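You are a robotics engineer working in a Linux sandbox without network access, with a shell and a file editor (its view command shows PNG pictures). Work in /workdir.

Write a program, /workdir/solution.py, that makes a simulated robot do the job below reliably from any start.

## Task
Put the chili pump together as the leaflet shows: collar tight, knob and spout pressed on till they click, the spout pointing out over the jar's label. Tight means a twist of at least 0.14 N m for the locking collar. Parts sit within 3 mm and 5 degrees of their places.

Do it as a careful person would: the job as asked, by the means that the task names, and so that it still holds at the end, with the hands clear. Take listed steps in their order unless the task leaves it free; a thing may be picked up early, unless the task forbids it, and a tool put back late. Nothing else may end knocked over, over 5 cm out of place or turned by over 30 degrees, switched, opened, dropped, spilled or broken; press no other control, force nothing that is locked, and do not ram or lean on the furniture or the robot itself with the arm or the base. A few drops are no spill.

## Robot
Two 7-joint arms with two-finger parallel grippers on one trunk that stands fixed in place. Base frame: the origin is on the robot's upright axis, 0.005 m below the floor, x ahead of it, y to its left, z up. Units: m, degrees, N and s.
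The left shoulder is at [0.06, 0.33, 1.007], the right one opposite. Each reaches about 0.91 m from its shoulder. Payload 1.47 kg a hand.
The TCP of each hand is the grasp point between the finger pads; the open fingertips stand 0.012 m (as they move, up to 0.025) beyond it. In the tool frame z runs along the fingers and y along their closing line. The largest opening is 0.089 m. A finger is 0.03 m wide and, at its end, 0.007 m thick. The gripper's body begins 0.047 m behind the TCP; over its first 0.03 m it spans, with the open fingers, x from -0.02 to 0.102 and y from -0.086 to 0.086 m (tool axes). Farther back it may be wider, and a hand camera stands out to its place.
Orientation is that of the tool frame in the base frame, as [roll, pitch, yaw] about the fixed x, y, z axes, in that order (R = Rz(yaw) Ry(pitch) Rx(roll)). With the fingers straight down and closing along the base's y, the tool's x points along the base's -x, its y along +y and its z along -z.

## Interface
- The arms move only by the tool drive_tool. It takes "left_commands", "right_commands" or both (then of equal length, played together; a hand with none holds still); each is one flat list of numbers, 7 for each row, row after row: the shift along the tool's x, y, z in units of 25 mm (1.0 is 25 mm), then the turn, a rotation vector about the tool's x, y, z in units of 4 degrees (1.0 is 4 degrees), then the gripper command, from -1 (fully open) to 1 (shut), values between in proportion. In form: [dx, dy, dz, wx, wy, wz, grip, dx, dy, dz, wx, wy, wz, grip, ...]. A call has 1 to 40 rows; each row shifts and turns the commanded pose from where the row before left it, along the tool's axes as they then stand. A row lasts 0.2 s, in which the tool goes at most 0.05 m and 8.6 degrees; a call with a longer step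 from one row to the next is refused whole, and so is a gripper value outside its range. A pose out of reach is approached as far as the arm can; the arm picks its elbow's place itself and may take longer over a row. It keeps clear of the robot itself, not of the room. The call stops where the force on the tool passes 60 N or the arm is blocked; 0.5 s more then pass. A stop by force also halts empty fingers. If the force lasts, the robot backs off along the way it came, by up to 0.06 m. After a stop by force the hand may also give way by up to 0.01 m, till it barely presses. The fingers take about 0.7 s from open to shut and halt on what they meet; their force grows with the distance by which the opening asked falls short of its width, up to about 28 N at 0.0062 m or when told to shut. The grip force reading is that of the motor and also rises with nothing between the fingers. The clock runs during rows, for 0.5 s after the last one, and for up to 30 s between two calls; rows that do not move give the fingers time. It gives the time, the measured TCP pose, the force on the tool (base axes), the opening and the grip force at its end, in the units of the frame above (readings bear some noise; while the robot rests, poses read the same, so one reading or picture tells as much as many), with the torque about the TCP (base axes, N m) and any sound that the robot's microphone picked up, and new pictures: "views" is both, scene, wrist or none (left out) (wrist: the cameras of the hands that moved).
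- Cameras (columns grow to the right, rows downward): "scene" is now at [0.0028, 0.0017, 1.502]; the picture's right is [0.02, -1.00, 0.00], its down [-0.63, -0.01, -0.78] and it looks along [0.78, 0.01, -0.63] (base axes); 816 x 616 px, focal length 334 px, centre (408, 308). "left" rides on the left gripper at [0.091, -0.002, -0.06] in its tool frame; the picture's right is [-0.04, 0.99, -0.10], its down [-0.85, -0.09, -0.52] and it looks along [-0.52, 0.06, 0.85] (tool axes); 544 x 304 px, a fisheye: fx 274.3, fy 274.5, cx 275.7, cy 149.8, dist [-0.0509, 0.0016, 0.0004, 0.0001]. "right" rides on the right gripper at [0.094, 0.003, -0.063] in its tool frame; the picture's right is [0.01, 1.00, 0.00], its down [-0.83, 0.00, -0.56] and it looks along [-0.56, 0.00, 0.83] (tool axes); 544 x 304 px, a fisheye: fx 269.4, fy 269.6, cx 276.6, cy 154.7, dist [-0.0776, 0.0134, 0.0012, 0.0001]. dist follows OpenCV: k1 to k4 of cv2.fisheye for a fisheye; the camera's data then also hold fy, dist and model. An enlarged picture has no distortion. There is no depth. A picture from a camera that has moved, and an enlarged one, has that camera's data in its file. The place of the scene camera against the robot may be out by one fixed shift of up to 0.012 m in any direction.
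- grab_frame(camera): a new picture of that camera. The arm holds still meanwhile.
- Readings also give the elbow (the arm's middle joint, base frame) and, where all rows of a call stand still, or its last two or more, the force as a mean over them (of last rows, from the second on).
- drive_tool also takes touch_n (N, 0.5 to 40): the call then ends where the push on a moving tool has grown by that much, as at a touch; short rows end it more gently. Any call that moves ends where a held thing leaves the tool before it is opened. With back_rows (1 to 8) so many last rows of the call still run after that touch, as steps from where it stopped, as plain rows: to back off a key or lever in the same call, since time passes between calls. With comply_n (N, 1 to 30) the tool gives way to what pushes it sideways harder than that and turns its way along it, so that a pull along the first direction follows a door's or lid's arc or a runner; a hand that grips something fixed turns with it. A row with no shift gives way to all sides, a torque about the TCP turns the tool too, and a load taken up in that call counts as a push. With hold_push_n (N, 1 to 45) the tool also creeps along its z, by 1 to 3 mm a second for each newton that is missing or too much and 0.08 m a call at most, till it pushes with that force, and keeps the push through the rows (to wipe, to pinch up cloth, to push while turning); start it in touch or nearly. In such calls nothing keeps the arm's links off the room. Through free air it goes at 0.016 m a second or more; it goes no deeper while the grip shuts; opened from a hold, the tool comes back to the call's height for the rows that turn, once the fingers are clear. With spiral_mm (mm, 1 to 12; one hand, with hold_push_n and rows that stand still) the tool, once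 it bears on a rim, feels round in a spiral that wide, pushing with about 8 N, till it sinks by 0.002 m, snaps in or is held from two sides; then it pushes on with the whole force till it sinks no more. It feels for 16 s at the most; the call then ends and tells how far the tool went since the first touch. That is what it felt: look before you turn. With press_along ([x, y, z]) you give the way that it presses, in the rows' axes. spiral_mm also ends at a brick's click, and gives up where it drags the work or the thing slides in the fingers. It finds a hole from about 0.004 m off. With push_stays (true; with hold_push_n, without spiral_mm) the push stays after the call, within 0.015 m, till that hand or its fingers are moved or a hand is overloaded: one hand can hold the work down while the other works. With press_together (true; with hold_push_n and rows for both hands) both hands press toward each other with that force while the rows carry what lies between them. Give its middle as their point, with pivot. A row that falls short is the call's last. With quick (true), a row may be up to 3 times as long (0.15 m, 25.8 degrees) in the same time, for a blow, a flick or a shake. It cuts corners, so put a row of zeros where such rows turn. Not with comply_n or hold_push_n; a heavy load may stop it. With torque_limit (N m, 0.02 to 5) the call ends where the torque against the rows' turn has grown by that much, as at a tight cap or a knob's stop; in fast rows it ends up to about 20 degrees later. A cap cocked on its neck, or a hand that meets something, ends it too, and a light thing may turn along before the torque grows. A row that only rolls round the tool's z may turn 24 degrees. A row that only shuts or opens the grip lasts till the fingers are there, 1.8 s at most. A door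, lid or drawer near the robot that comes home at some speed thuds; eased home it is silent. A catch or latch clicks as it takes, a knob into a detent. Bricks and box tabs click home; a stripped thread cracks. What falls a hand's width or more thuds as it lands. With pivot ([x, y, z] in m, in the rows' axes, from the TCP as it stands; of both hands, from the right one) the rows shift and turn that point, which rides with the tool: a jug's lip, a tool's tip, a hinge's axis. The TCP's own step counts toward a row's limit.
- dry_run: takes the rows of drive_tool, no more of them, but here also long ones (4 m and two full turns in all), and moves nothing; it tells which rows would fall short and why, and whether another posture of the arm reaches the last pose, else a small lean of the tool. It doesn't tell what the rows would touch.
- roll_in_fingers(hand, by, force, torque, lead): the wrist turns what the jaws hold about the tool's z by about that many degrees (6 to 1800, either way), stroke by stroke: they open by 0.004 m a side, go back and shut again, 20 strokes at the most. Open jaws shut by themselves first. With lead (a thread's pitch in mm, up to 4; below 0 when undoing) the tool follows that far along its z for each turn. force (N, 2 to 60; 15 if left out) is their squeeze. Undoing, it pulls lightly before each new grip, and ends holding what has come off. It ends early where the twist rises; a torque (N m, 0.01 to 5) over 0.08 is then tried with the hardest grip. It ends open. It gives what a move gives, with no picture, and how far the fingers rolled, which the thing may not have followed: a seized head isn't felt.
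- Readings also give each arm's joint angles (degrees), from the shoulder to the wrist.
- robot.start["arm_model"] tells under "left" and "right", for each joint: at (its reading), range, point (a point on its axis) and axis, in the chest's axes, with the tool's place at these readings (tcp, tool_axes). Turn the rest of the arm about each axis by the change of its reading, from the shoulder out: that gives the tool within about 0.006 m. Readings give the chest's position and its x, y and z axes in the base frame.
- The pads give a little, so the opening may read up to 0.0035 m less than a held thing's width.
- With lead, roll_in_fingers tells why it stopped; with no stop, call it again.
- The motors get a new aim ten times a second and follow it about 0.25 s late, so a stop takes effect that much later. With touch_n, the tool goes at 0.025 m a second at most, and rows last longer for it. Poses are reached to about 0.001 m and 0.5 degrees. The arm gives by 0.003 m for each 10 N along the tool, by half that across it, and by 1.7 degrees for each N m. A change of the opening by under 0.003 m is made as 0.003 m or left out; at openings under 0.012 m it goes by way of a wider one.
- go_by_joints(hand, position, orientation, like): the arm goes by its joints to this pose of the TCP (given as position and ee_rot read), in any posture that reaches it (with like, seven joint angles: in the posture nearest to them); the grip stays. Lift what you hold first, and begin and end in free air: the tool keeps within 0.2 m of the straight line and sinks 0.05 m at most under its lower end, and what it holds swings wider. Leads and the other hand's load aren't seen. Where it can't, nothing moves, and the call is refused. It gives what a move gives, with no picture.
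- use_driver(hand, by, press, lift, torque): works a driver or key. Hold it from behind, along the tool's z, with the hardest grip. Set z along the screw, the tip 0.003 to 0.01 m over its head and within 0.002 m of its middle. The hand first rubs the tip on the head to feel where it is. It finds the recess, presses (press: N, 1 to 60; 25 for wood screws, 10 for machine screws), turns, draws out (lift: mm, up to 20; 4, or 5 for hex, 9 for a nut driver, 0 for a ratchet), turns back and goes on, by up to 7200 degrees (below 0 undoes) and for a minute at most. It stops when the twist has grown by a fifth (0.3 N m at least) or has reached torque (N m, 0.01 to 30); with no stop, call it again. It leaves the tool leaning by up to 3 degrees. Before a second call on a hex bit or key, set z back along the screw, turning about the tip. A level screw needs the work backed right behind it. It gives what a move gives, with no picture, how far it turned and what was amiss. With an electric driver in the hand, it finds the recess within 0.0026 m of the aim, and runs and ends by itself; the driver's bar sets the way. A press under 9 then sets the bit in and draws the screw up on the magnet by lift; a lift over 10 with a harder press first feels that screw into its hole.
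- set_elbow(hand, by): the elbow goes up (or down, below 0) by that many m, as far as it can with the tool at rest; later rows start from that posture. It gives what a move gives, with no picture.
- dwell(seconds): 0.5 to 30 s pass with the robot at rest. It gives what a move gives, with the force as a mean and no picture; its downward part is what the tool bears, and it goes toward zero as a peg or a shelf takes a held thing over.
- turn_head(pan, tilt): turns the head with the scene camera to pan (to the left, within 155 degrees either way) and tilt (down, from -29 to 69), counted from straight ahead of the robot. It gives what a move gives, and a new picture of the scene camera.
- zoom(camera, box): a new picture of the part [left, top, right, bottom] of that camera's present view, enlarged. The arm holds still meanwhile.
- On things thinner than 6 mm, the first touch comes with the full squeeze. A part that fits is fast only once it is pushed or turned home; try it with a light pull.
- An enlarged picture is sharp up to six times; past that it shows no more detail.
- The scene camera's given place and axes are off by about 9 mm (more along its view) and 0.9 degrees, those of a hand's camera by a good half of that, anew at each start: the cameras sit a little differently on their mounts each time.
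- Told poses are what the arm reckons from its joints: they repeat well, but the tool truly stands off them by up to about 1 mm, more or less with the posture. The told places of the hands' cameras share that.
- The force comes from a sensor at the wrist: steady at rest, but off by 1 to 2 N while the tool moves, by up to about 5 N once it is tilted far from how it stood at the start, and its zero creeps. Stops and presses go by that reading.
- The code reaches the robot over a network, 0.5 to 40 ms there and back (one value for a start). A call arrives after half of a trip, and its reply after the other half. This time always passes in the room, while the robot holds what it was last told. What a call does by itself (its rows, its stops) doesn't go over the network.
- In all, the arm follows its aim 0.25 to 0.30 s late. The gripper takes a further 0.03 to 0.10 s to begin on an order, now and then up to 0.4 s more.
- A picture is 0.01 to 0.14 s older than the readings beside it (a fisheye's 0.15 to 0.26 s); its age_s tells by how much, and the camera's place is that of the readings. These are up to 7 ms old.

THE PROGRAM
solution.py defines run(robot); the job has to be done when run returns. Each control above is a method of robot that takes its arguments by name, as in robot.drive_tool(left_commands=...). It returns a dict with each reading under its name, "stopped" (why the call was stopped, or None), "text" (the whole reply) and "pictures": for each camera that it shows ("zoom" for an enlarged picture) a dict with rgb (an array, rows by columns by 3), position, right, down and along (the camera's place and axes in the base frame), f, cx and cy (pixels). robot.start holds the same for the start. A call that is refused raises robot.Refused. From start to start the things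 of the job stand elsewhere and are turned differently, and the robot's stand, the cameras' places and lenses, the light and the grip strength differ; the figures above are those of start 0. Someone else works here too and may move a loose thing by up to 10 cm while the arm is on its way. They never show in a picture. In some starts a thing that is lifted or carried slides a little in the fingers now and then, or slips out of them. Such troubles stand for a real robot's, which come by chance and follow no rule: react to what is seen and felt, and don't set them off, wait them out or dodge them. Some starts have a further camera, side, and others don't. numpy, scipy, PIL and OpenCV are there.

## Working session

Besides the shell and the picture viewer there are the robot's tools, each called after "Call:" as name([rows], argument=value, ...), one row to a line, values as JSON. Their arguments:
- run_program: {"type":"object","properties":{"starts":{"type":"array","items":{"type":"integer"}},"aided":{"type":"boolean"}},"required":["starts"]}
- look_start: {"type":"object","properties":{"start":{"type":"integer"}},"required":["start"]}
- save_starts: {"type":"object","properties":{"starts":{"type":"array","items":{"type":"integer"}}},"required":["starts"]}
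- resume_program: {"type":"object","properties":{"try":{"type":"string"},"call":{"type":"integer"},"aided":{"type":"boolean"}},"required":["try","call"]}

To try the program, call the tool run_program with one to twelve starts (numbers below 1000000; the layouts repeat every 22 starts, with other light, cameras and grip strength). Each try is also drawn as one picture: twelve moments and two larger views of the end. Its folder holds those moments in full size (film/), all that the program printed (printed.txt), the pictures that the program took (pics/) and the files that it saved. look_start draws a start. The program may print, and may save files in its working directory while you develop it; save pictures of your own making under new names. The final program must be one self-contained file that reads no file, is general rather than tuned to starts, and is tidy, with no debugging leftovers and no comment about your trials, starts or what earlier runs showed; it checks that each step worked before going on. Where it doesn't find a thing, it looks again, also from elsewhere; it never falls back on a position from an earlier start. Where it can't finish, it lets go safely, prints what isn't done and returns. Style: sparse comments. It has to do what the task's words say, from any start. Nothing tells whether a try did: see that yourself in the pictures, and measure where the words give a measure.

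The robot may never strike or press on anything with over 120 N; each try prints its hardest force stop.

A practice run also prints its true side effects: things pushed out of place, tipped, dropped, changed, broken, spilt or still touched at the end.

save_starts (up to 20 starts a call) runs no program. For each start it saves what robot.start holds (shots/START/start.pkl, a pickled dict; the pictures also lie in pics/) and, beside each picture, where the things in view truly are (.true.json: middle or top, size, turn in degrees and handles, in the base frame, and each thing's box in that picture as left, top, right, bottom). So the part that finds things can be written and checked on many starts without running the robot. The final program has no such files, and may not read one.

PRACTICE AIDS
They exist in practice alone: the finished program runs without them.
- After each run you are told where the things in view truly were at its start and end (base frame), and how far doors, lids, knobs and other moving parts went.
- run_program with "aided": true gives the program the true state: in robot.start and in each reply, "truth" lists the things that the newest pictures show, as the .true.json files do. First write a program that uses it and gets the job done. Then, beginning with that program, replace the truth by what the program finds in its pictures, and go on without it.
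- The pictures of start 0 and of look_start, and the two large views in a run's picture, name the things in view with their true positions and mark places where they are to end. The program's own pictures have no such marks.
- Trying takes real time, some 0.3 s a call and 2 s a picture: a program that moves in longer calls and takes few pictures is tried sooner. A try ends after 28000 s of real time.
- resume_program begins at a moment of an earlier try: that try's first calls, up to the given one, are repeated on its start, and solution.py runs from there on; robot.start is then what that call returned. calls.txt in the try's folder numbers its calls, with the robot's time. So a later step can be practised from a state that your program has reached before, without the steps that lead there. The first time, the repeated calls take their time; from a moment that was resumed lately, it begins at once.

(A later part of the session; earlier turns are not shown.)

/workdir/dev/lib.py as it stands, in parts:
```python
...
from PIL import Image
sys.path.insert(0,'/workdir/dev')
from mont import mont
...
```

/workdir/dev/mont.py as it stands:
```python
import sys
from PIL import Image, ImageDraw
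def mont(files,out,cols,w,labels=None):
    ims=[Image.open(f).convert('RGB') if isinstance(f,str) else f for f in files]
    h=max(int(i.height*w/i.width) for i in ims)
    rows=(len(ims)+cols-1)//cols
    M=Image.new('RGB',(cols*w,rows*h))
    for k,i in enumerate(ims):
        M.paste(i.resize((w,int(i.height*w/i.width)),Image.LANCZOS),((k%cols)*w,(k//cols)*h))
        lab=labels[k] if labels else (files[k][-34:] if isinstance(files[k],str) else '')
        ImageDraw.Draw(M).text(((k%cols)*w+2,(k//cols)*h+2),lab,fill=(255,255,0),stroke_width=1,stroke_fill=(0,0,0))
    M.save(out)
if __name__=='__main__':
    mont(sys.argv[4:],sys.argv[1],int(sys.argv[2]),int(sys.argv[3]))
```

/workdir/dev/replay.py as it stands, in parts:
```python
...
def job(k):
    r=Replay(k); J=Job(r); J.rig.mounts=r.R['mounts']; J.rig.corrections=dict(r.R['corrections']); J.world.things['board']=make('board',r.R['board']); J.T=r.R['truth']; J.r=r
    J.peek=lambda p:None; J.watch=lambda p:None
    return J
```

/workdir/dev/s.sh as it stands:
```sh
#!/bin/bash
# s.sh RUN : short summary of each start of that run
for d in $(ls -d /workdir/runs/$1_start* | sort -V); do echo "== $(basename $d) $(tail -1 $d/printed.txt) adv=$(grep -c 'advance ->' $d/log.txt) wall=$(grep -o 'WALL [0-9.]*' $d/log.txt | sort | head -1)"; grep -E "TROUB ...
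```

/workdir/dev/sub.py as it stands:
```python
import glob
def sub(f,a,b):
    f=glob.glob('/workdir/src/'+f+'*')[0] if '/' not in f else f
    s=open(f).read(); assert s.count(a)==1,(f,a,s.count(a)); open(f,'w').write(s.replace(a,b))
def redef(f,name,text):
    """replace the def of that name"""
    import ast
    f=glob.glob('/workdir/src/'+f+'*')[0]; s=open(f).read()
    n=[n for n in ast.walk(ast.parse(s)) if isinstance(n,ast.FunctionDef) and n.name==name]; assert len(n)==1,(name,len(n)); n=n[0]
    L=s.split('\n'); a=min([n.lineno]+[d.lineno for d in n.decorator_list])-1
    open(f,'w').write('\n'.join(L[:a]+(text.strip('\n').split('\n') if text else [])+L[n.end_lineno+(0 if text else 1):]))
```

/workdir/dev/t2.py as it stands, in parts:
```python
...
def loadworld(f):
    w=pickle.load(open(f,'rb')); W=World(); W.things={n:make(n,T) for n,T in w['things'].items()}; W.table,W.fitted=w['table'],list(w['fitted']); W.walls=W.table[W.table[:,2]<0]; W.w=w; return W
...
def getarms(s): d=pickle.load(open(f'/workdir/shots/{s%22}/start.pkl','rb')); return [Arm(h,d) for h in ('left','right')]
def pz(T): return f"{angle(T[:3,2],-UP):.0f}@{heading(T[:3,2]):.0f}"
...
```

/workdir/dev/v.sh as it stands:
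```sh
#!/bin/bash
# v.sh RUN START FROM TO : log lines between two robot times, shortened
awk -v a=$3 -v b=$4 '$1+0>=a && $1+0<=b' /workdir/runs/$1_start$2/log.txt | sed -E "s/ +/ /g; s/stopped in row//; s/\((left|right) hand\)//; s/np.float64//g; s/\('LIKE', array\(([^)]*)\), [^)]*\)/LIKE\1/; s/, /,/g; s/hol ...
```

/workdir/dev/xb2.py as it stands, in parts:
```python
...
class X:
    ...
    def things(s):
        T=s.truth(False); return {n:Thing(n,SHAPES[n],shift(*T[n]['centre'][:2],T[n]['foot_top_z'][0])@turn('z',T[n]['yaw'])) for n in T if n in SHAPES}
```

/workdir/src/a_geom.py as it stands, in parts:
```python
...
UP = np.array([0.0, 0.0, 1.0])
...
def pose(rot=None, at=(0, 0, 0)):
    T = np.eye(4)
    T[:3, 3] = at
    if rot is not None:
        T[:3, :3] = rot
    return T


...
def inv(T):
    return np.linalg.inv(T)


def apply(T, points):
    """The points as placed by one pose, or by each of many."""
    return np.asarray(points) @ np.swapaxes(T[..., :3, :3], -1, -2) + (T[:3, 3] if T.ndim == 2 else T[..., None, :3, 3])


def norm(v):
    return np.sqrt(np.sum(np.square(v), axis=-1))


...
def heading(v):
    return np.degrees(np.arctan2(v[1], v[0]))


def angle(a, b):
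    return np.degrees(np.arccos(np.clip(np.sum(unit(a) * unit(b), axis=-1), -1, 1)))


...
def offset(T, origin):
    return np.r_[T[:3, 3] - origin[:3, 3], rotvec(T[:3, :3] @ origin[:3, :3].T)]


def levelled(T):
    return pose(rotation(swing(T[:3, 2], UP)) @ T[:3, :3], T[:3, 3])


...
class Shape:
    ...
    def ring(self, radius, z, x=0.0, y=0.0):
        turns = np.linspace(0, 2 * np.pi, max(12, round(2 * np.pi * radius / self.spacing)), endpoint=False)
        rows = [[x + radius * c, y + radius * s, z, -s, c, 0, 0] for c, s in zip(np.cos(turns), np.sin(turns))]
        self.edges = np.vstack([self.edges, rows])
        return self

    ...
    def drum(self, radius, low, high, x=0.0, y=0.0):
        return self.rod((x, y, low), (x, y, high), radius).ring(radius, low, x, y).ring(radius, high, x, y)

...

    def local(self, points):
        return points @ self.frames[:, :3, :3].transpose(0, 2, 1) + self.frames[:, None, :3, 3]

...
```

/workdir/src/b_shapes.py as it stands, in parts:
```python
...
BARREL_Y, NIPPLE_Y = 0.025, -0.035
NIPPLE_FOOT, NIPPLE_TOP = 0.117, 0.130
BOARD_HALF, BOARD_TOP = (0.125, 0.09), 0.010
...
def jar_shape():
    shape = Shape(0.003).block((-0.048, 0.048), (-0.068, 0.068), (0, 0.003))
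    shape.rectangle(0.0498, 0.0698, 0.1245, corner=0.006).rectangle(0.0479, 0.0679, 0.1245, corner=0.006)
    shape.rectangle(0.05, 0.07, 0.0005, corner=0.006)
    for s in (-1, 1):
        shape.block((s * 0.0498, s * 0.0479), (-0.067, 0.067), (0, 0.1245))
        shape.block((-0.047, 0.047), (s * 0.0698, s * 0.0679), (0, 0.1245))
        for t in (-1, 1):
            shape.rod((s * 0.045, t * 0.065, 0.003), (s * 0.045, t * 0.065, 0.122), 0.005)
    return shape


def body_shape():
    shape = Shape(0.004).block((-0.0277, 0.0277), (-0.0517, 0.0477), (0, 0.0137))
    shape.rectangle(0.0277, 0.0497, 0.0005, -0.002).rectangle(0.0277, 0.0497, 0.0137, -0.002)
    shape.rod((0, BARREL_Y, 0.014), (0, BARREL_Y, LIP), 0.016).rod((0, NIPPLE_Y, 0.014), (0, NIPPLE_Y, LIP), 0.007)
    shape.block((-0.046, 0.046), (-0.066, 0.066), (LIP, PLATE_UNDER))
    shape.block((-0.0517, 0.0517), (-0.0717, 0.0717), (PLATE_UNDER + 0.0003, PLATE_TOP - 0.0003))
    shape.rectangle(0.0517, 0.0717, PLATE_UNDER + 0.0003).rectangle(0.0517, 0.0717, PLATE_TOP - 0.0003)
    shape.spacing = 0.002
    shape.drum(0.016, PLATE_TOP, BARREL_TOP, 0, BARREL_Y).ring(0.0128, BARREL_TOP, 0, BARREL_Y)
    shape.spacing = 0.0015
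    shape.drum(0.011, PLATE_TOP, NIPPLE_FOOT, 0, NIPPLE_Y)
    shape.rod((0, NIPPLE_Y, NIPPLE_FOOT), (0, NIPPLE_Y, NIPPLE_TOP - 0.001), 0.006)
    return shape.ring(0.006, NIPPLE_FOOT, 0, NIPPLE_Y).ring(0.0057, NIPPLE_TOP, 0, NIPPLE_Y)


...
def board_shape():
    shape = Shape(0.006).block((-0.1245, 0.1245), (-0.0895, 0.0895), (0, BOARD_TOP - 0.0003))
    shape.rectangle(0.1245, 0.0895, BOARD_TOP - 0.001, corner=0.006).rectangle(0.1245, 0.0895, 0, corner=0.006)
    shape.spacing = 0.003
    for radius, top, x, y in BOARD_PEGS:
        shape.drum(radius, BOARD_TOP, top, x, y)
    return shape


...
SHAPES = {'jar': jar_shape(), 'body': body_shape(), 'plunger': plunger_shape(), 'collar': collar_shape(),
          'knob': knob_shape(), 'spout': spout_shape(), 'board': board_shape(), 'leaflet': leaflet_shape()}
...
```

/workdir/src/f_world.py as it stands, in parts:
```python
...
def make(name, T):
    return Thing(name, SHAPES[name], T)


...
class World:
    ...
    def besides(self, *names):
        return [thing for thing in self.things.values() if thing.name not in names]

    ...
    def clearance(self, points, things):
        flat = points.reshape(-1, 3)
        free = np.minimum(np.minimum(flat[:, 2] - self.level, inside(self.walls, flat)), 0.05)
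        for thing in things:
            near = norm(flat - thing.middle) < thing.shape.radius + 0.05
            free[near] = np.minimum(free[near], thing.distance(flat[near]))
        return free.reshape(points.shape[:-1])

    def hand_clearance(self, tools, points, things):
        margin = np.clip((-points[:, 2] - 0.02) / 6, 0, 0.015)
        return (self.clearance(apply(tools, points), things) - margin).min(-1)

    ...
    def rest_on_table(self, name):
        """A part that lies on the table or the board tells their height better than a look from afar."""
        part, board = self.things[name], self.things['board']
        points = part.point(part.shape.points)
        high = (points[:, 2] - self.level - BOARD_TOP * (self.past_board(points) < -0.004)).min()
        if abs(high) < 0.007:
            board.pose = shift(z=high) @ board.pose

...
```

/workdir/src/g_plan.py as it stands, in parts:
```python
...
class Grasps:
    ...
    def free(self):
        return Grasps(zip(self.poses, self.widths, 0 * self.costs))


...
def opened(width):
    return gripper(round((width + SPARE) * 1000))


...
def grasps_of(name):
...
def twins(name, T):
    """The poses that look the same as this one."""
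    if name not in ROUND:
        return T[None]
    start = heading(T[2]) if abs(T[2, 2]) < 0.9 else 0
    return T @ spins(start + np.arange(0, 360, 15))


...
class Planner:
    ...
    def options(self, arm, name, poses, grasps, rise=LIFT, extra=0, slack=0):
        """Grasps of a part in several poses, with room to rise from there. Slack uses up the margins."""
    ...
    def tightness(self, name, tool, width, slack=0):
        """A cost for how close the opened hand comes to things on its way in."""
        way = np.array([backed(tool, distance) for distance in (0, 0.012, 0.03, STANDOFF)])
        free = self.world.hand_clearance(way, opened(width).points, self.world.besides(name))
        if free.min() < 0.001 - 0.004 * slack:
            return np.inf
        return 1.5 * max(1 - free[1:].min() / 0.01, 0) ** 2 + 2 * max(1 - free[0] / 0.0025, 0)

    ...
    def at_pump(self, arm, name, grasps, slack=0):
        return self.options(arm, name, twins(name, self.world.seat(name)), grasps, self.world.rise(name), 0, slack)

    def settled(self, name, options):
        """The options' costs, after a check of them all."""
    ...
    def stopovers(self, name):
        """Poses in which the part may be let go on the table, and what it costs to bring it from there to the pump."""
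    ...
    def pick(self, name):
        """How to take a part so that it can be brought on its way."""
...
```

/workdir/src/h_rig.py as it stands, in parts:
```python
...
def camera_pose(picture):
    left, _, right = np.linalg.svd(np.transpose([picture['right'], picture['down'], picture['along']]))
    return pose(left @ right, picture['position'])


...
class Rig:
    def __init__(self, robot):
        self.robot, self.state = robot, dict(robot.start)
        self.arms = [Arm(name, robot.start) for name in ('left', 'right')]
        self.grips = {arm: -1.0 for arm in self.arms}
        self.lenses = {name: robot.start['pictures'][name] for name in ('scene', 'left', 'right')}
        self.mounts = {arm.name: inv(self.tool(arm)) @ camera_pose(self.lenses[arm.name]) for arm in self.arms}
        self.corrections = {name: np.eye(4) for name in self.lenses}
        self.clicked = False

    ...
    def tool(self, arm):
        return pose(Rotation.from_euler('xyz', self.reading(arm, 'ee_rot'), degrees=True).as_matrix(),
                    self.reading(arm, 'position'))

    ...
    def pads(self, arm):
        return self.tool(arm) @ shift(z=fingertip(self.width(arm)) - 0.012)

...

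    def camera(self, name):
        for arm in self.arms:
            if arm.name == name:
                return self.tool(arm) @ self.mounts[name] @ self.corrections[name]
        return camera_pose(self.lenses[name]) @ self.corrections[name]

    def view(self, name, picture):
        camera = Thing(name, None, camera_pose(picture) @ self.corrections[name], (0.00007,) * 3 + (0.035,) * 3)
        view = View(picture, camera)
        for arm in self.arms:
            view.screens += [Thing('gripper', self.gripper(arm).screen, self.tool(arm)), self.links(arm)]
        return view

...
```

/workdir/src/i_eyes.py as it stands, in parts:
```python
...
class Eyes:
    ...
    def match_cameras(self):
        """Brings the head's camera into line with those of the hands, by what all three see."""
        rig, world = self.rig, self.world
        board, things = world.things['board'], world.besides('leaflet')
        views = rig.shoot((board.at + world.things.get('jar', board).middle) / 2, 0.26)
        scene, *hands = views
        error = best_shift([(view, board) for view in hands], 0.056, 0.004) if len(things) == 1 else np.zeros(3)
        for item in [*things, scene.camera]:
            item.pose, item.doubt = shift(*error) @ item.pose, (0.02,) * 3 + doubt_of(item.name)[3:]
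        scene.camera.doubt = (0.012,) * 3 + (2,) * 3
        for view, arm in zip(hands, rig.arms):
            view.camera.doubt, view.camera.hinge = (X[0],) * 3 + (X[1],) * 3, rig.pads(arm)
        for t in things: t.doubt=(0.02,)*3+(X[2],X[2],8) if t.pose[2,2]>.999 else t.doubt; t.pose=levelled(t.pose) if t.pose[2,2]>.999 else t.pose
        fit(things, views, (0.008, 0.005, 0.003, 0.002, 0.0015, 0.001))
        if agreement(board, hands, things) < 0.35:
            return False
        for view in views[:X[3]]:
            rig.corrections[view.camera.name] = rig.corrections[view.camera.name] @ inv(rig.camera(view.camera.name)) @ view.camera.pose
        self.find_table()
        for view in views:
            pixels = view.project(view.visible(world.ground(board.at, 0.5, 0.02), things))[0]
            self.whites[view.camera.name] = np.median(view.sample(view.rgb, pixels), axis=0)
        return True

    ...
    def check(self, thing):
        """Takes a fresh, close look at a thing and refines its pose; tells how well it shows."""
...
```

```bash
cd /workdir; cat > /tmp/e.py <<'E'
import sys; sys.path.insert(0,'/workdir/dev')
from sub import *
sub('i_','''        for view, arm in zip(hands, rig.arms):
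            view.camera.doubt, view.camera.hinge = (X[0],) * 3 + (X[1],) * 3, rig.pads(arm)
        for t in things: t.doubt=(0.02,)*3+(X[2],X[2],8) if t.pose[2,2]>.999 else t.doubt; t.pose=levelled(t.pose) if t.pose[2,2]>.999 else t.pose
''','''        for view in hands:
            view.camera.doubt, view.camera.hinge = (X[0],) * 3 + (X[1],) * 3, rig.pads(rig.named[view.camera.name])
''')
sub('h_','''        self.grips = {arm''','''        self.named = {arm.name: arm for arm in self.arms}
        self.grips = {arm''')
redef('h_','camera','''
    def camera(self, name):
        told = self.tool(self.named[name]) @ self.mounts[name] if name in self.named else camera_pose(self.lenses[name])
        return told @ self.corrections[name]
''')
E
python /tmp/e.py; cat dev/lib.py | head -30; cd dev; cat > x9.py <<'E'
from replay import *
ks=[k for k in range(22) if k!=20]
G=Eyes.check.__globals__
E0={n:SHAPES[n].edges.copy() for n in SHAPES}; H0={n:SHAPES[n].halves.copy() for n in SHAPES}; F0={n:SHAPES[n].frames.copy() for n in SHAPES}
def scale(n,s):
    S=SHAPES[n]; m=S.middle; S.edges=E0[n].copy(); S.edges[:,:3]=m+(S.edges[:,:3]-m)*s; S.edges[:,6]*=s; S.halves=H0[n]*s
    F=inv(F0[n]); F[:,:3,3]=m+(F[:,:3,3]-m)*s; S.frames=inv(F)
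def one(k):
    G['X']=(.00007,.035,.3,1)
    for n in SHAPES: scale(n,1)
    J=job(k); J.eyes.match_cameras(); W=J.world; J.eyes.find_table=lambda:0; c0=dict(J.rig.corrections); out=[]
    for X in eval(sys.argv[1]):
        G['X']=X; J.rig.corrections=dict(c0)
        for n,s in zip(('board','jar','body'),X[4:]): scale(n,1-s/100)
        for n,T in pickle.load(open(f'../rec/w{k}.pkl','rb'))['things'].items(): W.things[n]=make(n,T)
        rest={n:W.things.pop(n) for n in list(W.things) if n not in ('body','jar','board')}
        J.eyes.match_cameras(); W.things.update(rest); E=[];S=[]
        for n in ('body','jar','plunger','knob'):
            t=W.things[n]; S.append(J.eyes.check(t)); E.append((t.middle-J.T[n]['centre'])*1000)
        out.append((np.array(E),S,[offset(inv(c0[n])@J.rig.corrections[n],np.eye(4))[3:]*57.3 for n in ('left','right')]))
    return out
import multiprocessing as mp
cv2.setNumThreads(1)
with mp.Pool(2) as P: RR=P.map(one,ks)
for X,R in zip(eval(sys.argv[1]),zip(*RR)):
    E=np.array([r[0] for r in R]); S=np.array([r[1] for r in R]); A=np.array([r[2] for r in R])
    print(X,'rms',np.sqrt((E**2).sum(-1).mean(0)).round(1),'max',norm(E).max(0).round(1),'mean',E.mean(0).round(1).tolist(),'score',S.mean(0).round(3),'L7',norm(E[7]).round(1))
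E
time python x9.py "[(.00007,.035,0,1,0,0,0),(.00003,.04,0,3,0,0,0),(.00003,.04,0,3,.7,.7,.4),(.00003,.04,0,3,.4,.4,.2)]"
```

```text
import os; os.environ["OMP_NUM_THREADS"]=os.environ["OPENBLAS_NUM_THREADS"]="1"
import glob,pickle,json,sys,os
for f in sorted(glob.glob('/workdir/src/*.py')): exec(compile(open(f).read(),f,'exec'))
from PIL import Image
sys.path.insert(0,'/workdir/dev')
from mont import mont
np.set_printoptions(precision=4,suppress=True,linewidth=170)
def campose(c):
    U,_,V=np.linalg.svd(np.array([c['right'],c['down'],c['along']]).T); return pose(U@V,c['position'])
def loadlog(d):
    L=pickle.load(open(d+'/log.pkl','rb'))
    for c in L: c['rgb']=cv2.imdecode(c['rgb'],1)
    return L
def draw(view,things,others=(),k=1):
    im=cv2.resize(view.rgb,None,fx=k,fy=k,interpolation=cv2.INTER_CUBIC)
    for t in things:
        _,_,px,n,_=view.trace(t,[*things,*others])
        for p in px: cv2.circle(im,tuple(int(v) for v in np.round(((p+.5)*k-.5)*16)),16,(0,255,0),-1,cv2.LINE_AA,4)
    return Image.fromarray(im)
def rundir(s): return glob.glob(f'/workdir/runs/00[345]_start{s}')[0]
def picview(f,doubt=(0,)*6):
    c=json.load(open(f.replace('.png','.json'))); c['rgb']=np.array(Image.open(f).convert('RGB'))
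    return View(c,Thing('cam',None,campose(c),doubt))
def truth(s):
    T={t['name'].split()[-1]:t for f in glob.glob(f'/workdir/shots/{s}/pics/*.true.json') for t in json.load(open(f))['things']}
    if s: T.update({t['name'].split()[-1]:t for t in json.load(open(rundir(s)+'/truth.json'))})
    return T
def grid(ims,cols,f='/workdir/view/a.png',w=None):
    ims=[im if isinstance(im,Image.Image) else Image.fromarray(im) for im in ims]
    if w: ims=[im.resize((w,int(im.size[1]*w/im.size[0])),Image.LANCZOS) for im in ims]
(7e-05, 0.035, 0, 1, 0, 0, 0) rms [1.9 3.5 2.9 2.4] max [3.8 5.5 6.6 5.2] mean [[0.6, -0.3, 0.3], [2.1, -0.5, -1.4], [0.6, -0.1, 1.1], [0.4, -0.1, 0.0]] score [0.808 0.798 0.782 0.826] L7 [3.8 4.5 6.6 5.2]
(3e-05, 0.04, 0, 3, 0, 0, 0) rms [2.6 4.1 3.3 3.2] max [4.3 6.2 5.4 5.1] mean [[1.6, -0.5, -0.8], [2.9, -0.5, -2.3], [2.0, -0.5, -0.2], [1.7, -0.6, -1.3]] score [0.813 0.81  0.8   0.86 ] L7 [3.1 2.5 4.5 3.8]
(3e-05, 0.04, 0, 3, 0.7, 0.7, 0.4) rms [1.9 2.  2.8 2.5] max [3.4 3.3 4.7 3.9] mean [[0.5, -0.3, 0.2], [0.6, -0.7, -0.1], [1.2, -0.1, 0.4], [0.8, -0.3, -0.5]] score [0.812 0.822 0.798 0.856] L7 [3.4 3.3 4.7 3.8]
(3e-05, 0.04, 0, 3, 0.4, 0.4, 0.2) rms [2.1 2.6 3.  2.8] max [3.7 3.8 4.8 4.3] mean [[1.0, -0.4, -0.2], [1.5, -0.6, -1.0], [1.5, -0.3, 0.1], [1.2, -0.4, -0.8]] score [0.81  0.822 0.799 0.856] L7 [3.  2.5 4.4 3.6]
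real	3m35.134s
user	5m57.528s
sys	0m1.979s
```

```bash
cd /workdir; cat > /tmp/e.py <<'E'
import sys; sys.path.insert(0,'/workdir/dev')
from sub import *
sub('i_','(X[0],) * 3 + (X[1],) * 3','(0.00003,) * 3 + (0.04,) * 3')
sub('i_','''        for view in views[:X[3]]:
            rig.corrections[view.camera.name] = rig.corrections[view.camera.name] @ inv(rig.camera(view.camera.name)) @ view.camera.pose
''','''        for camera in (view.camera for view in views):
            rig.corrections[camera.name] = rig.corrections[camera.name] @ inv(rig.camera(camera.name)) @ camera.pose
''')
sub('i_','''Brings the head's camera into line with those of the hands, by what all three see.''','''Brings the cameras, above all the head's, into line with each other, by what all three see.''')
sub('a_','''    def local(self, points):
''','''    def trimmed(self, share):
        """Rounded edges make a thing look a little smaller than it is."""
        middle, places = self.middle, inv(self.frames)
        for points in (self.edges[:, :3], places[:, :3, 3]):
            points += share * (middle - points)
        self.edges[:, 6] *= 1 - share
        self.frames, self.halves = inv(places), self.halves * (1 - share)
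        return self

    def local(self, points):
''')
sub('b_','''(s * 0.045, t * 0.065, 0.122), 0.005)
    return shape
''','''(s * 0.045, t * 0.065, 0.122), 0.005)
    return shape.trimmed(0.007)
''')
sub('b_','''ring(0.0057, NIPPLE_TOP, 0, NIPPLE_Y)''','''ring(0.0057, NIPPLE_TOP, 0, NIPPLE_Y).trimmed(0.003)''')
sub('b_','''        shape.drum(radius, BOARD_TOP, top, x, y)
    return shape
''','''        shape.drum(radius, BOARD_TOP, top, x, y)
    return shape.trimmed(0.007)
''')
E
python /tmp/e.py; grep -n "X\[" src/*.py; dev/s.sh 036; ls runs/036_start6/*.pkl
```

```text
== 036_start6 Not done: spout. adv=10 wall=
 474.0 TROUBLE in pick no hand can bring the spout to the pump
 474.0 TROUBLE in pick no hand can bring the spout to the pump
== 036_start7 Not done: spout. adv=11 wall=
 659.4 TROUBLE in advance the hand fell short
 661.3 NOWAY w072
 661.3 TROUBLE in travel there is no clear way
 675.4 NOWAY w074
 675.4 TROUBLE in travel there is no clear way
 678.7 NOWAY w076
 682.1 NOWAY w078
 685.8 NOWAY w080
== 036_start8 The pump is put together. adv=12 wall=
 501.1 NOWAY w063
 501.1 TROUBLE in travel there is no clear way
 501.1 NOWAY w063
 501.1 TROUBLE in travel there is no clear way
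== 036_start9 The pump is put together. adv=16 wall=
== 036_start10 The pump is put together. adv=15 wall=WALL 0.087
 417.2 l heard: thud stopped in row 14 (left hand): the held thing left the tool
 417.2 TROUBLE in travel the knob is not in the fingers
 665.5 TROUBLE in travel the spout is not in the fingers
== 036_start11 The pump is put together. adv=14 wall=WALL 0.085
== 036_start12 The pump is put together. adv=13 wall=WALL 0.090
== 036_start13 Not done: spout. adv=11 wall=WALL 0.078
 111.2 TROUBLE in travel the body is not in the fingers
 487.9 r heard: thud stopped in row 10 (right hand): the held thing left the tool
 487.9 TROUBLE in travel the knob is not in the fingers
 691.5 l heard: thud, thud stopped in row 24 (left hand): the held thing left the tool
 691.5 TROUBLE in travel the spout is not in the fingers
 703.3 TROUBLE in pick no hand can bring the spout to the pump
 703.3 TROUBLE in pick no hand can bring the spout to the pump
== 036_start14 The pump is put together. adv=13 wall=WALL 0.014
== 036_start15 The pump is put together. adv=18 wall=WALL 0.058
== 036_start16 The pump is put together. adv=14 wall=WALL 0.050
== 036_start18 The pump is put together. adv=14 wall=
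runs/036_start6/w012_pick.pkl
runs/036_start6/w014_place.pkl
runs/036_start6/w020_pick.pkl
runs/036_start6/w022_place.pkl
runs/036_start6/w027_pick.pkl
runs/036_start6/w031_place.pkl
runs/036_start6/w046_pick.pkl
runs/036_start6/w049_place.pkl
runs/036_start6/w056_pick.pkl
runs/036_start6/w058_pick.pkl
runs/036_start6/w060_pick.pkl
runs/036_start6/w062_pick.pkl
runs/036_start6/w064_pick.pkl
runs/036_start6/w066_pick.pkl
runs/036_start6/w068_pick.pkl
runs/036_start6/w070_pick.pkl
runs/036_start6/w072_pick.pkl
runs/036_start6/w074_pick.pkl
runs/036_start6/w076_pick.pkl
runs/036_start6/w078_pick.pkl
runs/036_start6/w080_pick.pkl
runs/036_start6/w082_pick.pkl
```

```bash
cd /workdir/dev; ls ../runs/036_start6 | grep -v -E "^[dwy][0-9]" ; ls ../runs/036_start6/d05[56]*; cat > y1.py <<'E'
from t2 import *
W=loadworld('../runs/036_start6/w056_pick.pkl'); arms=getarms(6); P=Planner(W,arms)
for n,t in W.things.items(): print(n,t.at,round(heading(t.pose[:3,0])),round(angle(t.pose[:3,2],UP)),round(heading(t.pose[:3,2])))
print([a.shoulder for a in arms])
g=grasps_of('spout'); print(len(g.poses))
for arm in arms:
  for slack in (0,.5,1):
    o=P.options(arm,'spout',twins('spout',W.things['spout'].pose),g,slack=slack); a=np.isfinite(o.cost).sum(); c=P.settled('spout',o).copy()
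    e=P.settled('spout',P.at_pump(arm,'spout',g.free(),slack))
    t=np.array([P.tightness('spout',o.tools[0,i],g.widths[i],slack) if np.isfinite(c[0,i]) else np.inf for i in range(len(g.poses))])
    print(arm.name,slack,a,np.isfinite(c).sum(),np.isfinite(t).sum(),(c+t).min(),'pump',np.isfinite(e).sum(),e.min(),'both',(c+e+t).min())
t0=time.time(); s,c=P.stopovers('spout'); print(len(s),c.min() if len(c) else 0,time.time()-t0)
E
python y1.py; P=spout python t2.py 6
```

```text
calls.txt
film
film.png
log.txt
pics
printed.txt
solution.py
../runs/036_start6/d055_body.jpg
../runs/036_start6/d056_spout.jpg
board [ 0.6493 -0.0502  0.7377] -91 0 179
body [0.6685 0.195  0.7552] -153 0 44
jar [0.6685 0.195  0.7392] -153 0 44
leaflet [0.7909 0.3635 0.7407] -91 0 31
plunger [0.68   0.1728 0.8682] -153 0 44
collar [0.68   0.1728 0.9042] -153 0 44
knob [0.68   0.1728 0.9552] -153 0 44
spout [ 0.6057 -0.1557  0.762 ] -33 99 -41
[array([0.0599, 0.33  , 1.0071]), array([ 0.0601, -0.33  ,  1.0071])]
5552
left 0 38 0 0 inf pump 240 0.18898714943476808 both inf
left 0.5 107 0 0 inf pump 266 0.18898714943476808 both inf
left 1 245 0 0 inf pump 363 0.18898714943476808 both inf
right 0 344 0 0 inf pump 182 0.6711408195243569 both inf
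right 0.5 649 0 0 inf pump 194 0.6711408195243569 both inf
right 1 882 0 0 inf pump 276 0.6711408195243569 both inf
1116 4.725667960051636 7.50661301612854
 6 |sp r 16@82>17@-135 (7.4)[ 0.69 -0.42] r 29@-75>70@27 (3.9) 17s
```

View /workdir/runs/036_start6/d056_spout.jpg

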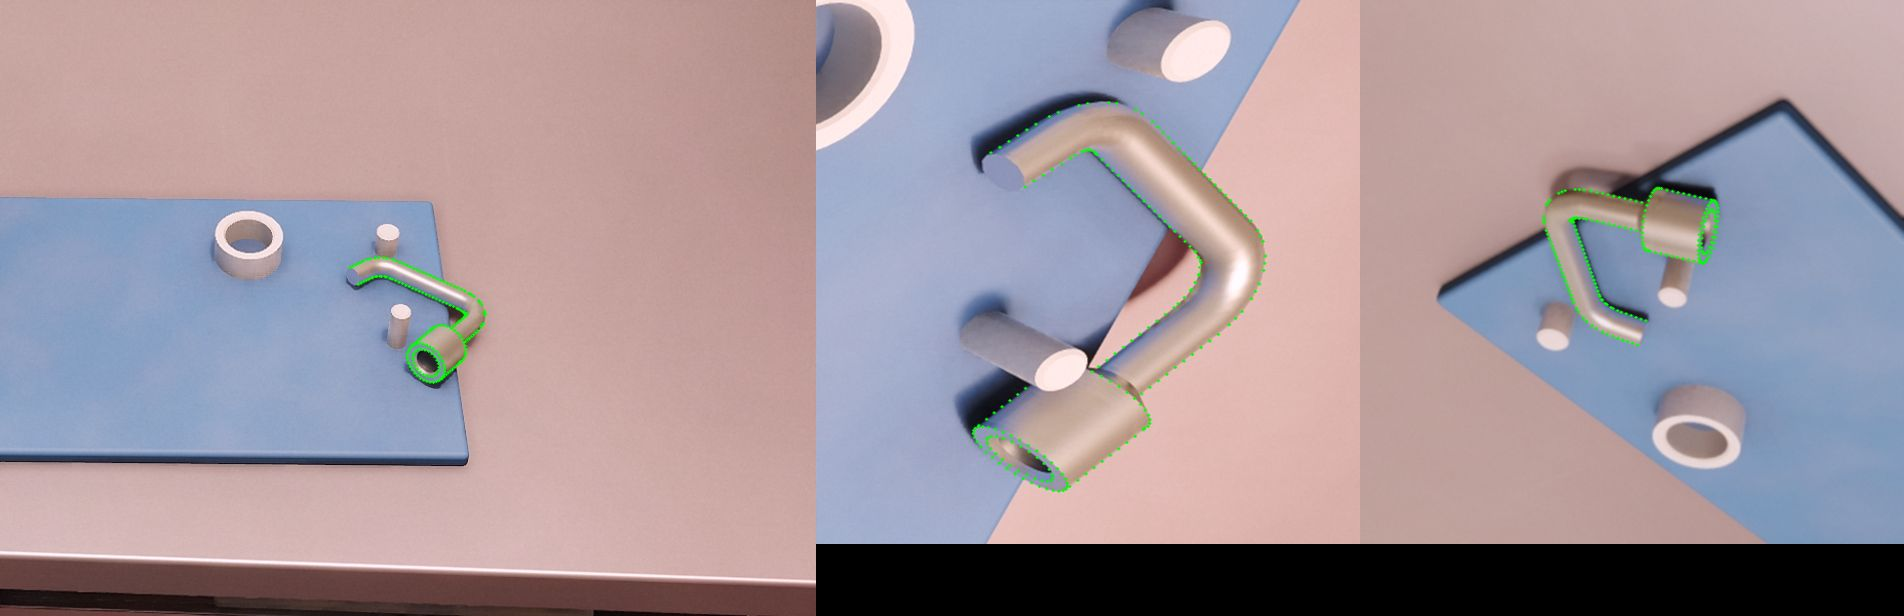

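```bash
cd /workdir; dev/v.sh 036 6 470 474.1 | head -20; grep -E "match_cam|check -> (spout|jar|knob|collar)" runs/036_start6/log.txt | cut -c1-170 | head -20
```

```text
 470.3 . l 10 {hp: 21} [0.6802,0.1716,1.0027] [179.8,-0.2,-0.1] F [-1.2,0.9,21.5] Mz -0.01 w 0.0 heard: snap
 472.1 . l 6 {hp: (2.2)} [0.6797,0.1718,1.0032] [179.9,0.1,-0.1] F [0.4,0.0,3.9] Mz 0.01 w 0.0
 474.0 . l 7 [0.6795,0.1713,1.0428] [179.9,0.1,-0.1] F [0.2,-0.1,1.0] Mz 0.01 w 0.0
 474.0 advance -> (knob,False,array([0.0005,0.0015,0.5788,0. ])) 1.1s
 474.0 advance knob
 474.0 check -> body 0.83 [0.6685 0.195 0.7552] lean 0.0@45 x@-152.7 err [0.5 0. 0.2] true yaw -153.0 tilt 0 d053 0.2s
 474.0 check -> knob 0.85 [0.6796 0.1727 0.9551] lean 0.0@-176 x@-152.6 err [-0.4 -0.3 -0.9] true yaw 103.0 tilt 0 d054 0.2s
 474.0 advance -> (knob,True,array([0.0009,0.0003,0.95 ,0. ])) 0.9s
 474.0 advance spout
 474.0 check -> body 0.83 [0.6685 0.195 0.7552] lean 0.0@44 x@-152.6 err [0.5 0. 0.2] true yaw -153.0 tilt 0 d055 0.2s
 474.0 check -> spout 0.90 [ 0.6057 -0.1557 0.762 ] lean 98.8@-41 x@-32.5 err [-1. 0.2 -0.4] true yaw -33.0 tilt 99 d056 0.1s
 474.0 pick w056
 474.0 TROUBLE in pick no hand can bring the spout to the pump
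 474.0 let_go 
 474.0 advance spout
 474.0 check -> body 0.83 [0.6685 0.195 0.7552] lean 0.0@45 x@-152.6 err [0.5 0. 0.2] true yaw -153.0 tilt 0 d057 0.2s
 474.0 check -> spout 0.90 [ 0.6057 -0.1557 0.762 ] lean 98.8@-41 x@-32.5 err [-1. 0.2 -0.4] true yaw -33.0 tilt 99 d058 0.2s
 474.0 pick w058
 474.0 TROUBLE in pick no hand can bring the spout to the pump
 474.0 let_go 
  58.5   match_cameras -> (True, np.float64(0.7385328445365767), array([-5.25,  9.46, -8.23,  0.4 ,  1.05,  0.12]), ['board'], 'd001') 0.9s
  58.5  check -> jar 0.82 [0.6625 0.199  0.7362] lean 0.0@85 x@26.6 err [ 3.5 -1.  -2.6] true yaw -153.0 tilt 0 d003 0.2s
  72.8  match_cameras -> (True, np.float64(0.7370392727969245), array([  0.31,   9.71, -10.54,   0.43,   0.73,   0.01]), ['board', 'body', 'jar'], 'd004') 1.0s
  72.8  check -> collar 0.94 [ 0.7323 -0.1235  0.7464] lean 0.0@28 x@0.0 err [ 2.3  0.5 -2.1] true yaw 29.0 tilt 0 d007 0.1s
  72.8  check -> knob 0.92 [ 0.5236 -0.1879  0.7383] lean 0.0@171 x@-0.0 err [ 0.6  0.1 -0.7] true yaw 76.0 tilt 0 d008 0.1s
  72.8  check -> spout 0.86 [ 0.6065 -0.1559  0.7624] lean 99.1@-41 x@-32.4 err [-0.2 -0.2 -0.1] true yaw -33.0 tilt 99 d009 0.2s
  72.8  check -> jar 0.81 [0.6622 0.1994 0.7364] lean 0.0@89 x@26.7 err [ 3.2 -0.6 -2.3] true yaw -153.0 tilt 0 d010 0.2s
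  72.8   check -> jar 0.82 [0.6621 0.1994 0.7366] lean 0.0@80 x@-153.3 err [ 3.1 -0.6 -2.2] true yaw -153.0 tilt 0 d011 0.2s
 138.7   check -> jar 0.85 [0.6589 0.1989 0.739 ] lean 0.0@13 x@-153.4 err [ 0.9 -0.1  0.3] true yaw -154.0 tilt 0 d017 0.1s
 181.5   check -> collar 0.95 [ 0.7296 -0.1239  0.7474] lean 0.0@150 x@-0.0 err [-0.4  0.1 -1.1] true yaw 29.0 tilt 0 d027 0.1s
 210.7   check -> spout 0.83 [ 0.607  -0.1549  0.7624] lean 98.8@-41 x@-33.7 err [0.4 0.7 0.1] true yaw -33.0 tilt 99 d029 0.1s
 210.7   check -> collar 0.95 [ 0.7306 -0.1238  0.7477] lean 0.0@100 x@-0.0 err [ 0.6  0.2 -0.8] true yaw 29.0 tilt 0 d030 0.1s
 244.2   check -> collar 0.91 [0.6708 0.1774 0.9083] lean 0.0@99 x@-153.5 err [ 0.8 -0.6 -1.2] true yaw 4.0 tilt 0 d034 0.2s
 417.5   check -> collar 0.91 [0.6798 0.1724 0.9024] lean 0.0@-122 x@-152.7 err [-0.2 -0.6 -1.1] true yaw 10.0 tilt 0 d044 0.2s
 417.5   check -> knob 0.90 [ 0.5228 -0.1883  0.7389] lean 0.0@-157 x@-0.0 err [-0.2 -0.3 -0.1] true yaw 76.0 tilt 0 d046 0.2s
 429.9   check -> knob 0.86 [ 0.5226 -0.1877  0.7377] lean 0.0@-98 x@-0.0 err [-0.4  0.3 -1.3] true yaw 76.0 tilt 0 d048 0.2s
 456.1   check -> knob 0.83 [0.6789 0.1723 0.9562] lean 0.0@162 x@-152.6 err [-0.1 -0.7 -0.8] true yaw 103.0 tilt 0 d052 0.1s
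 474.0   check -> knob 0.85 [0.6796 0.1727 0.9551] lean 0.0@-176 x@-152.6 err [-0.4 -0.3 -0.9] true yaw 103.0 tilt 0 d054 0.2s
 474.0   check -> spout 0.90 [ 0.6057 -0.1557  0.762 ] lean 98.8@-41 x@-32.5 err [-1.   0.2 -0.4] true yaw -33.0 tilt 99 d056 0.1s
 474.0   check -> spout 0.90 [ 0.6057 -0.1557  0.762 ] lean 98.8@-41 x@-32.5 err [-1.   0.2 -0.4] true yaw -33.0 tilt 99 d058 0.2s
```

```bash
cd /workdir/dev; cat > y1.py <<'E'
from t2 import *
W=loadworld('../runs/036_start6/w056_pick.pkl'); arms=getarms(6); P=Planner(W,arms); print(W.level); W.rest_on_table('spout'); print(W.level)
g=grasps_of('spout'); g=g[g.widths==.01]; tools=W.things['spout'].pose@g.poses; pts=opened(.01).points
c=W.hand_clearance(tools,pts,W.besides('spout'))
for i in np.argsort(-c)[:12]:
    p=apply(tools[i],pts); f=W.clearance(p,W.besides('spout')); print(round(c[i]*1000,1),pz(tools[i]),pts[f.argmin()],p[f.argmin()][2]-W.level,[P.tightness('spout',tools[i],.01,s) for s in (0,.5,1)])
for n in ('spout',):
    try: c=P.pick(n); print(c.cost)
    except Trouble as e: print(e)
E
python y1.py
```

```text
0.7377291183873007
0.738049286911516
0.1 13@98 [0.0075 0.018  0.025 ] 0.009063438176413752 [inf, np.float64(1.9264890329135902), np.float64(1.9264890329135902)]
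0.1 13@98 [-0.0075 -0.018   0.025 ] 0.009063438176413752 [inf, np.float64(1.9264890329135902), np.float64(1.9264890329135902)]
-0.0 31@72 [ 0.015 -0.011  0.025] 0.007153016469794937 [inf, np.float64(2.003411702677473), np.float64(2.003411702677473)]
-0.0 31@72 [-0.015  0.011  0.025] 0.007153016469794937 [inf, np.float64(2.003411702677473), np.float64(2.003411702677473)]
-0.1 13@98 [-0.0075  0.011   0.025 ] 0.009640813737943121 [inf, np.float64(2.0913556139534903), np.float64(2.0913556139534903)]
-0.1 13@98 [ 0.0075 -0.011   0.025 ] 0.009640813737943121 [inf, np.float64(2.0913556139534903), np.float64(2.0913556139534903)]
-0.2 13@98 [ 0.    -0.011  0.025] 0.009556481420395335 [inf, np.float64(2.1556948678396965), np.float64(2.1556948678396965)]
-0.2 13@98 [0.    0.011 0.025] 0.009556481420395335 [inf, np.float64(2.1556948678396965), np.float64(2.1556948678396965)]
-0.3 22@80 [-0.0075  0.018   0.025 ] 0.009452388133962097 [inf, np.float64(2.2625453210604207), np.float64(2.2625453210604207)]
-0.3 22@80 [ 0.0075 -0.018   0.025 ] 0.009452388133962097 [inf, np.float64(2.262545321060423), np.float64(2.262545321060423)]
-0.3 13@98 [ 0.    -0.018  0.025] 0.009147770493961538 [inf, np.float64(2.253825612953107), np.float64(2.253825612953107)]
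-0.3 13@98 [0.    0.018 0.025] 0.009147770493961538 [inf, np.float64(2.253825612953107), np.float64(2.253825612953107)]
no hand can bring the spout to the pump
```

```bash
cd /workdir; dev/v.sh 036 7 590 662 200 | grep -v LIKE | tail -42
```

```text
 599.7 . r 2 [0.6305,-0.0927,0.7822] [-165.7,-1.6,72.4] F [0.3,-0.7,-0.3] Mz -0.02 w 0.0336
 601.6 . r 7 [0.6441,-0.0988,0.8401] [-165.7,-1.6,72.4] F [0.2,-0.5,-0.4] Mz -0.02 w 0.0336
 601.6 advance -> (spout,False,array([ 0.2781,-0.1226,98.0305,-144.8862])) 21.8s
 601.6 advance spout
 601.6 check -> body 0.82 [0.6147 0.148 0.7614] lean 0.0@53 x@-134.3 err [-4.3 3. 2.4] true yaw -134.0 tilt 0 d066 0.1s
 601.6 check -> spout 0.92 [ 0.6209 -0.1092 0.7651] lean 98.7@75 x@84.7 err [-1.5 0.5 -1.2] true yaw 83.0 tilt 99 d067 0.1s
 601.6 pick w067
 601.6 pick -> (left,(3.36),[ 0.626 -0.0873 0.7825] lean 151.3@-102 x@-105.1,[0.5753 0.1577 0.8979] lean 110.0@46 x@-134.3) 0.2s
 603.4 . l 2 [0.3398,0.3288,1.1483] [174.3,28.9,120.4] F [-0.5,-0.4,-0.1] Mz 0.05 w 0.0339
 603.4 travel left [ 0.6319 -0.0591 0.8352] lean 151.3@-102 x@-105.1
 603.4 travel right [ 0.34 -0.3301 1.147 ] lean 160.0@48 x@-121.2
 612.3 . r 40 [0.4331,-0.259,1.093] [-169.8,8.2,-61.6] F [0.6,-0.9,-0.3] Mz 0.03 w 0.0336
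 617.0 . r 21 [0.3412,-0.329,1.1471] [-176.5,19.2,-121.0] F [0.3,-0.9,-0.3] Mz 0.05 w 0.0336
 618.4 . r 2 [0.3413,-0.329,1.1471] [-176.5,19.2,-121.0] F [0.3,-0.8,-0.4] Mz 0.04 w 0.089
 627.2 . l 40 [0.5522,0.0457,1.0708] [160.9,-18.5,-40.4] F [-0.7,0.5,0.0] Mz 0.06 w 0.0339
 634.3 . l 33 [0.6318,-0.0588,0.8354] [-178.3,-28.7,-105.2] F [-0.9,0.1,-0.2] Mz 0.08 w 0.0339
 634.3 check -> board 0.63 [ 0.6362 -0.1239 0.7454] lean 0.0@111 x@-81.2 err [0.2 5.1 2.4] true yaw -81.0 tilt 0 d068 0.1s
 634.3 check -> spout 0.48 [ 0.6213 -0.1081 0.7677] lean 105.0@74 x@98.0 err [-0.2 0.7 -4.5] true yaw 83.0 tilt 99 d069 0.1s
 634.3 travel left [0.34 0.3299 1.147 ] lean 150.0@-48 x@120.5
 643.5 . l 40 [0.4923,0.1274,1.0937] [154.3,-4.7,4.7] F [-0.6,-0.1,-0.6] Mz 0.04 w 0.0339
 650.6 . l 33 [0.341,0.3297,1.1478] [174.4,29.4,120.5] F [-0.5,-0.2,-0.1] Mz 0.05 w 0.0339
 651.9 . l 2 [0.341,0.3297,1.1477] [174.4,29.4,120.5] F [-0.5,-0.3,-0.1] Mz 0.06 w 0.0883
 651.9 check -> spout 0.68 [ 0.6201 -0.1077 0.7663] lean 98.7@76 x@83.7 err [-2.3 1.9 0.1] true yaw 83.0 tilt 99 d070 0.1s
 658.6 . l 40 [0.5086,0.0974,0.9526] [-162.7,-3.2,-161.1] F [-0.8,0.1,-0.3] Mz 0.05 w 0.0883 left hand out of reach,approached as far as the arm can: row 30 (row 30: joint 7 at its end (1 is at the sh
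 659.4 . l 11 [0.5084,0.0972,0.953] [-162.5,-3.4,-161.2] F [-0.9,-0.1,-0.1] Mz 0.05 w 0.0883 left hand out of reach,approached as far as the arm can: row 1 (row 1: joint 7 at its end (1 is at the shou
 659.4 TROUBLE in advance the hand fell short
 659.4 let_go 
 659.4 advance spout
 659.4 check -> body 0.59 [0.614 0.1422 0.7669] lean 0.0@2 x@-135.8 err [-5. -2.8 7.9] true yaw -134.0 tilt 0 d071 0.2s
 659.4 check -> spout 0.71 [ 0.617 -0.1061 0.7695] lean 98.1@76 x@76.2 err [-5.8 3.4 4.2] true yaw 83.0 tilt 99 d072 0.1s
 659.4 pick w072
 659.4 pick -> (left,(5.0),[ 0.6223 -0.0845 0.7872] lean 151.9@-104 x@-103.7,[0.5748 0.153 0.9034] lean 110.0@44 x@-135.8) 0.2s
 661.3 . l 2 [0.5083,0.0972,0.9531] [-162.5,-3.4,-161.2] F [-1.0,-0.1,-0.2] Mz 0.06 w 0.0346
 661.3 travel left [ 0.629 -0.0571 0.8401] lean 151.9@-104 x@-103.7
 661.3 NOWAY w072
 661.3 TROUBLE in travel there is no clear way
 661.3 let_go 
 661.3 advance spout
 661.3 check -> body 0.68 [0.6135 0.1403 0.7686] lean 0.0@-11 x@-136.3 err [-5.5 -4.7 9.6] true yaw -134.0 tilt 0 d073 0.2s
 661.3 check -> spout 0.71 [ 0.617 -0.106 0.7694] lean 98.1@76 x@76.1 err [-5.9 3.5 4.1] true yaw 83.0 tilt 99 d074 0.1s
 661.3 pick w074
 661.3 pick -> (left,(5.23),[ 0.6185 -0.0999 0.7856] lean 171.9@-104 x@-103.8,[0.6662 0.3061 0.7788] lean 171.0@-75 x@-75.0) 10.7s
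```

```bash
cd /workdir; grep -n -B6 -A3 "WALL 0.0[1-5]" runs/036_start14/log.txt | sed -E "s/ +/ /g" | cut -c1-210 | head -50
```

```text
7- 19.0 . l 2 [0.3402, 0.33, 1.1458] [179.9, 0.3, 140.0] F [0.1, 0.0, 0.1] Mz 0.01 w 0.0888
8- 20.8 . l 2 [0.3402, 0.33, 1.1458] [179.9, 0.3, 140.0] F [0.1, 0.0, 0.1] Mz 0.0 w 0.02
9- 22.2 . l 2 [0.3402, 0.33, 1.1458] [179.9, 0.3, 140.0] F [0.1, 0.1, 0.1] Mz 0.0 w 0.0548
10- 23.6 . l 2 [0.3402, 0.33, 1.1458] [179.9, 0.3, 140.0] F [0.1, -0.1, 0.1] Mz 0.0 w 0.0888
11- 23.6 calibrate_hand -> (True, array([-1.74, -0.39, 1.35, 0.13, 0.12, -0.19])) 0.6s
12- 23.6 travel right [ 0.3398 -0.3299 1.1469] lean 180.0@130 x@-140.0
13: 25.3 . r 0 ('LIKE', array([-35., -36., -3., 129., -2., 86., 143.]), [-36.1, -35.8, -2.2, 129.5, -1.3, 86.4, 142.1]) [0.2871, -0.5164, 1.0839] [180.0, 0.0, -179.9] F [0.2, -0.2, 0.2] Mz 0.0 w 0.0888 WALL 0.0
14- 29.1 . r 16 [0.3404, -0.33, 1.1466] [-180.0, -0.3, -140.0] F [0.2, -0.3, 0.1] Mz 0.0 w 0.0888
15- 30.1 . r 2 [0.3404, -0.3301, 1.1466] [-180.0, -0.3, -140.1] F [0.2, -0.3, 0.1] Mz 0.0 w 0.0888
16- 31.6 . r 2 [0.3404, -0.3301, 1.1466] [-180.0, -0.3, -140.1] F [0.2, -0.3, 0.0] Mz 0.01 w 0.0196
```

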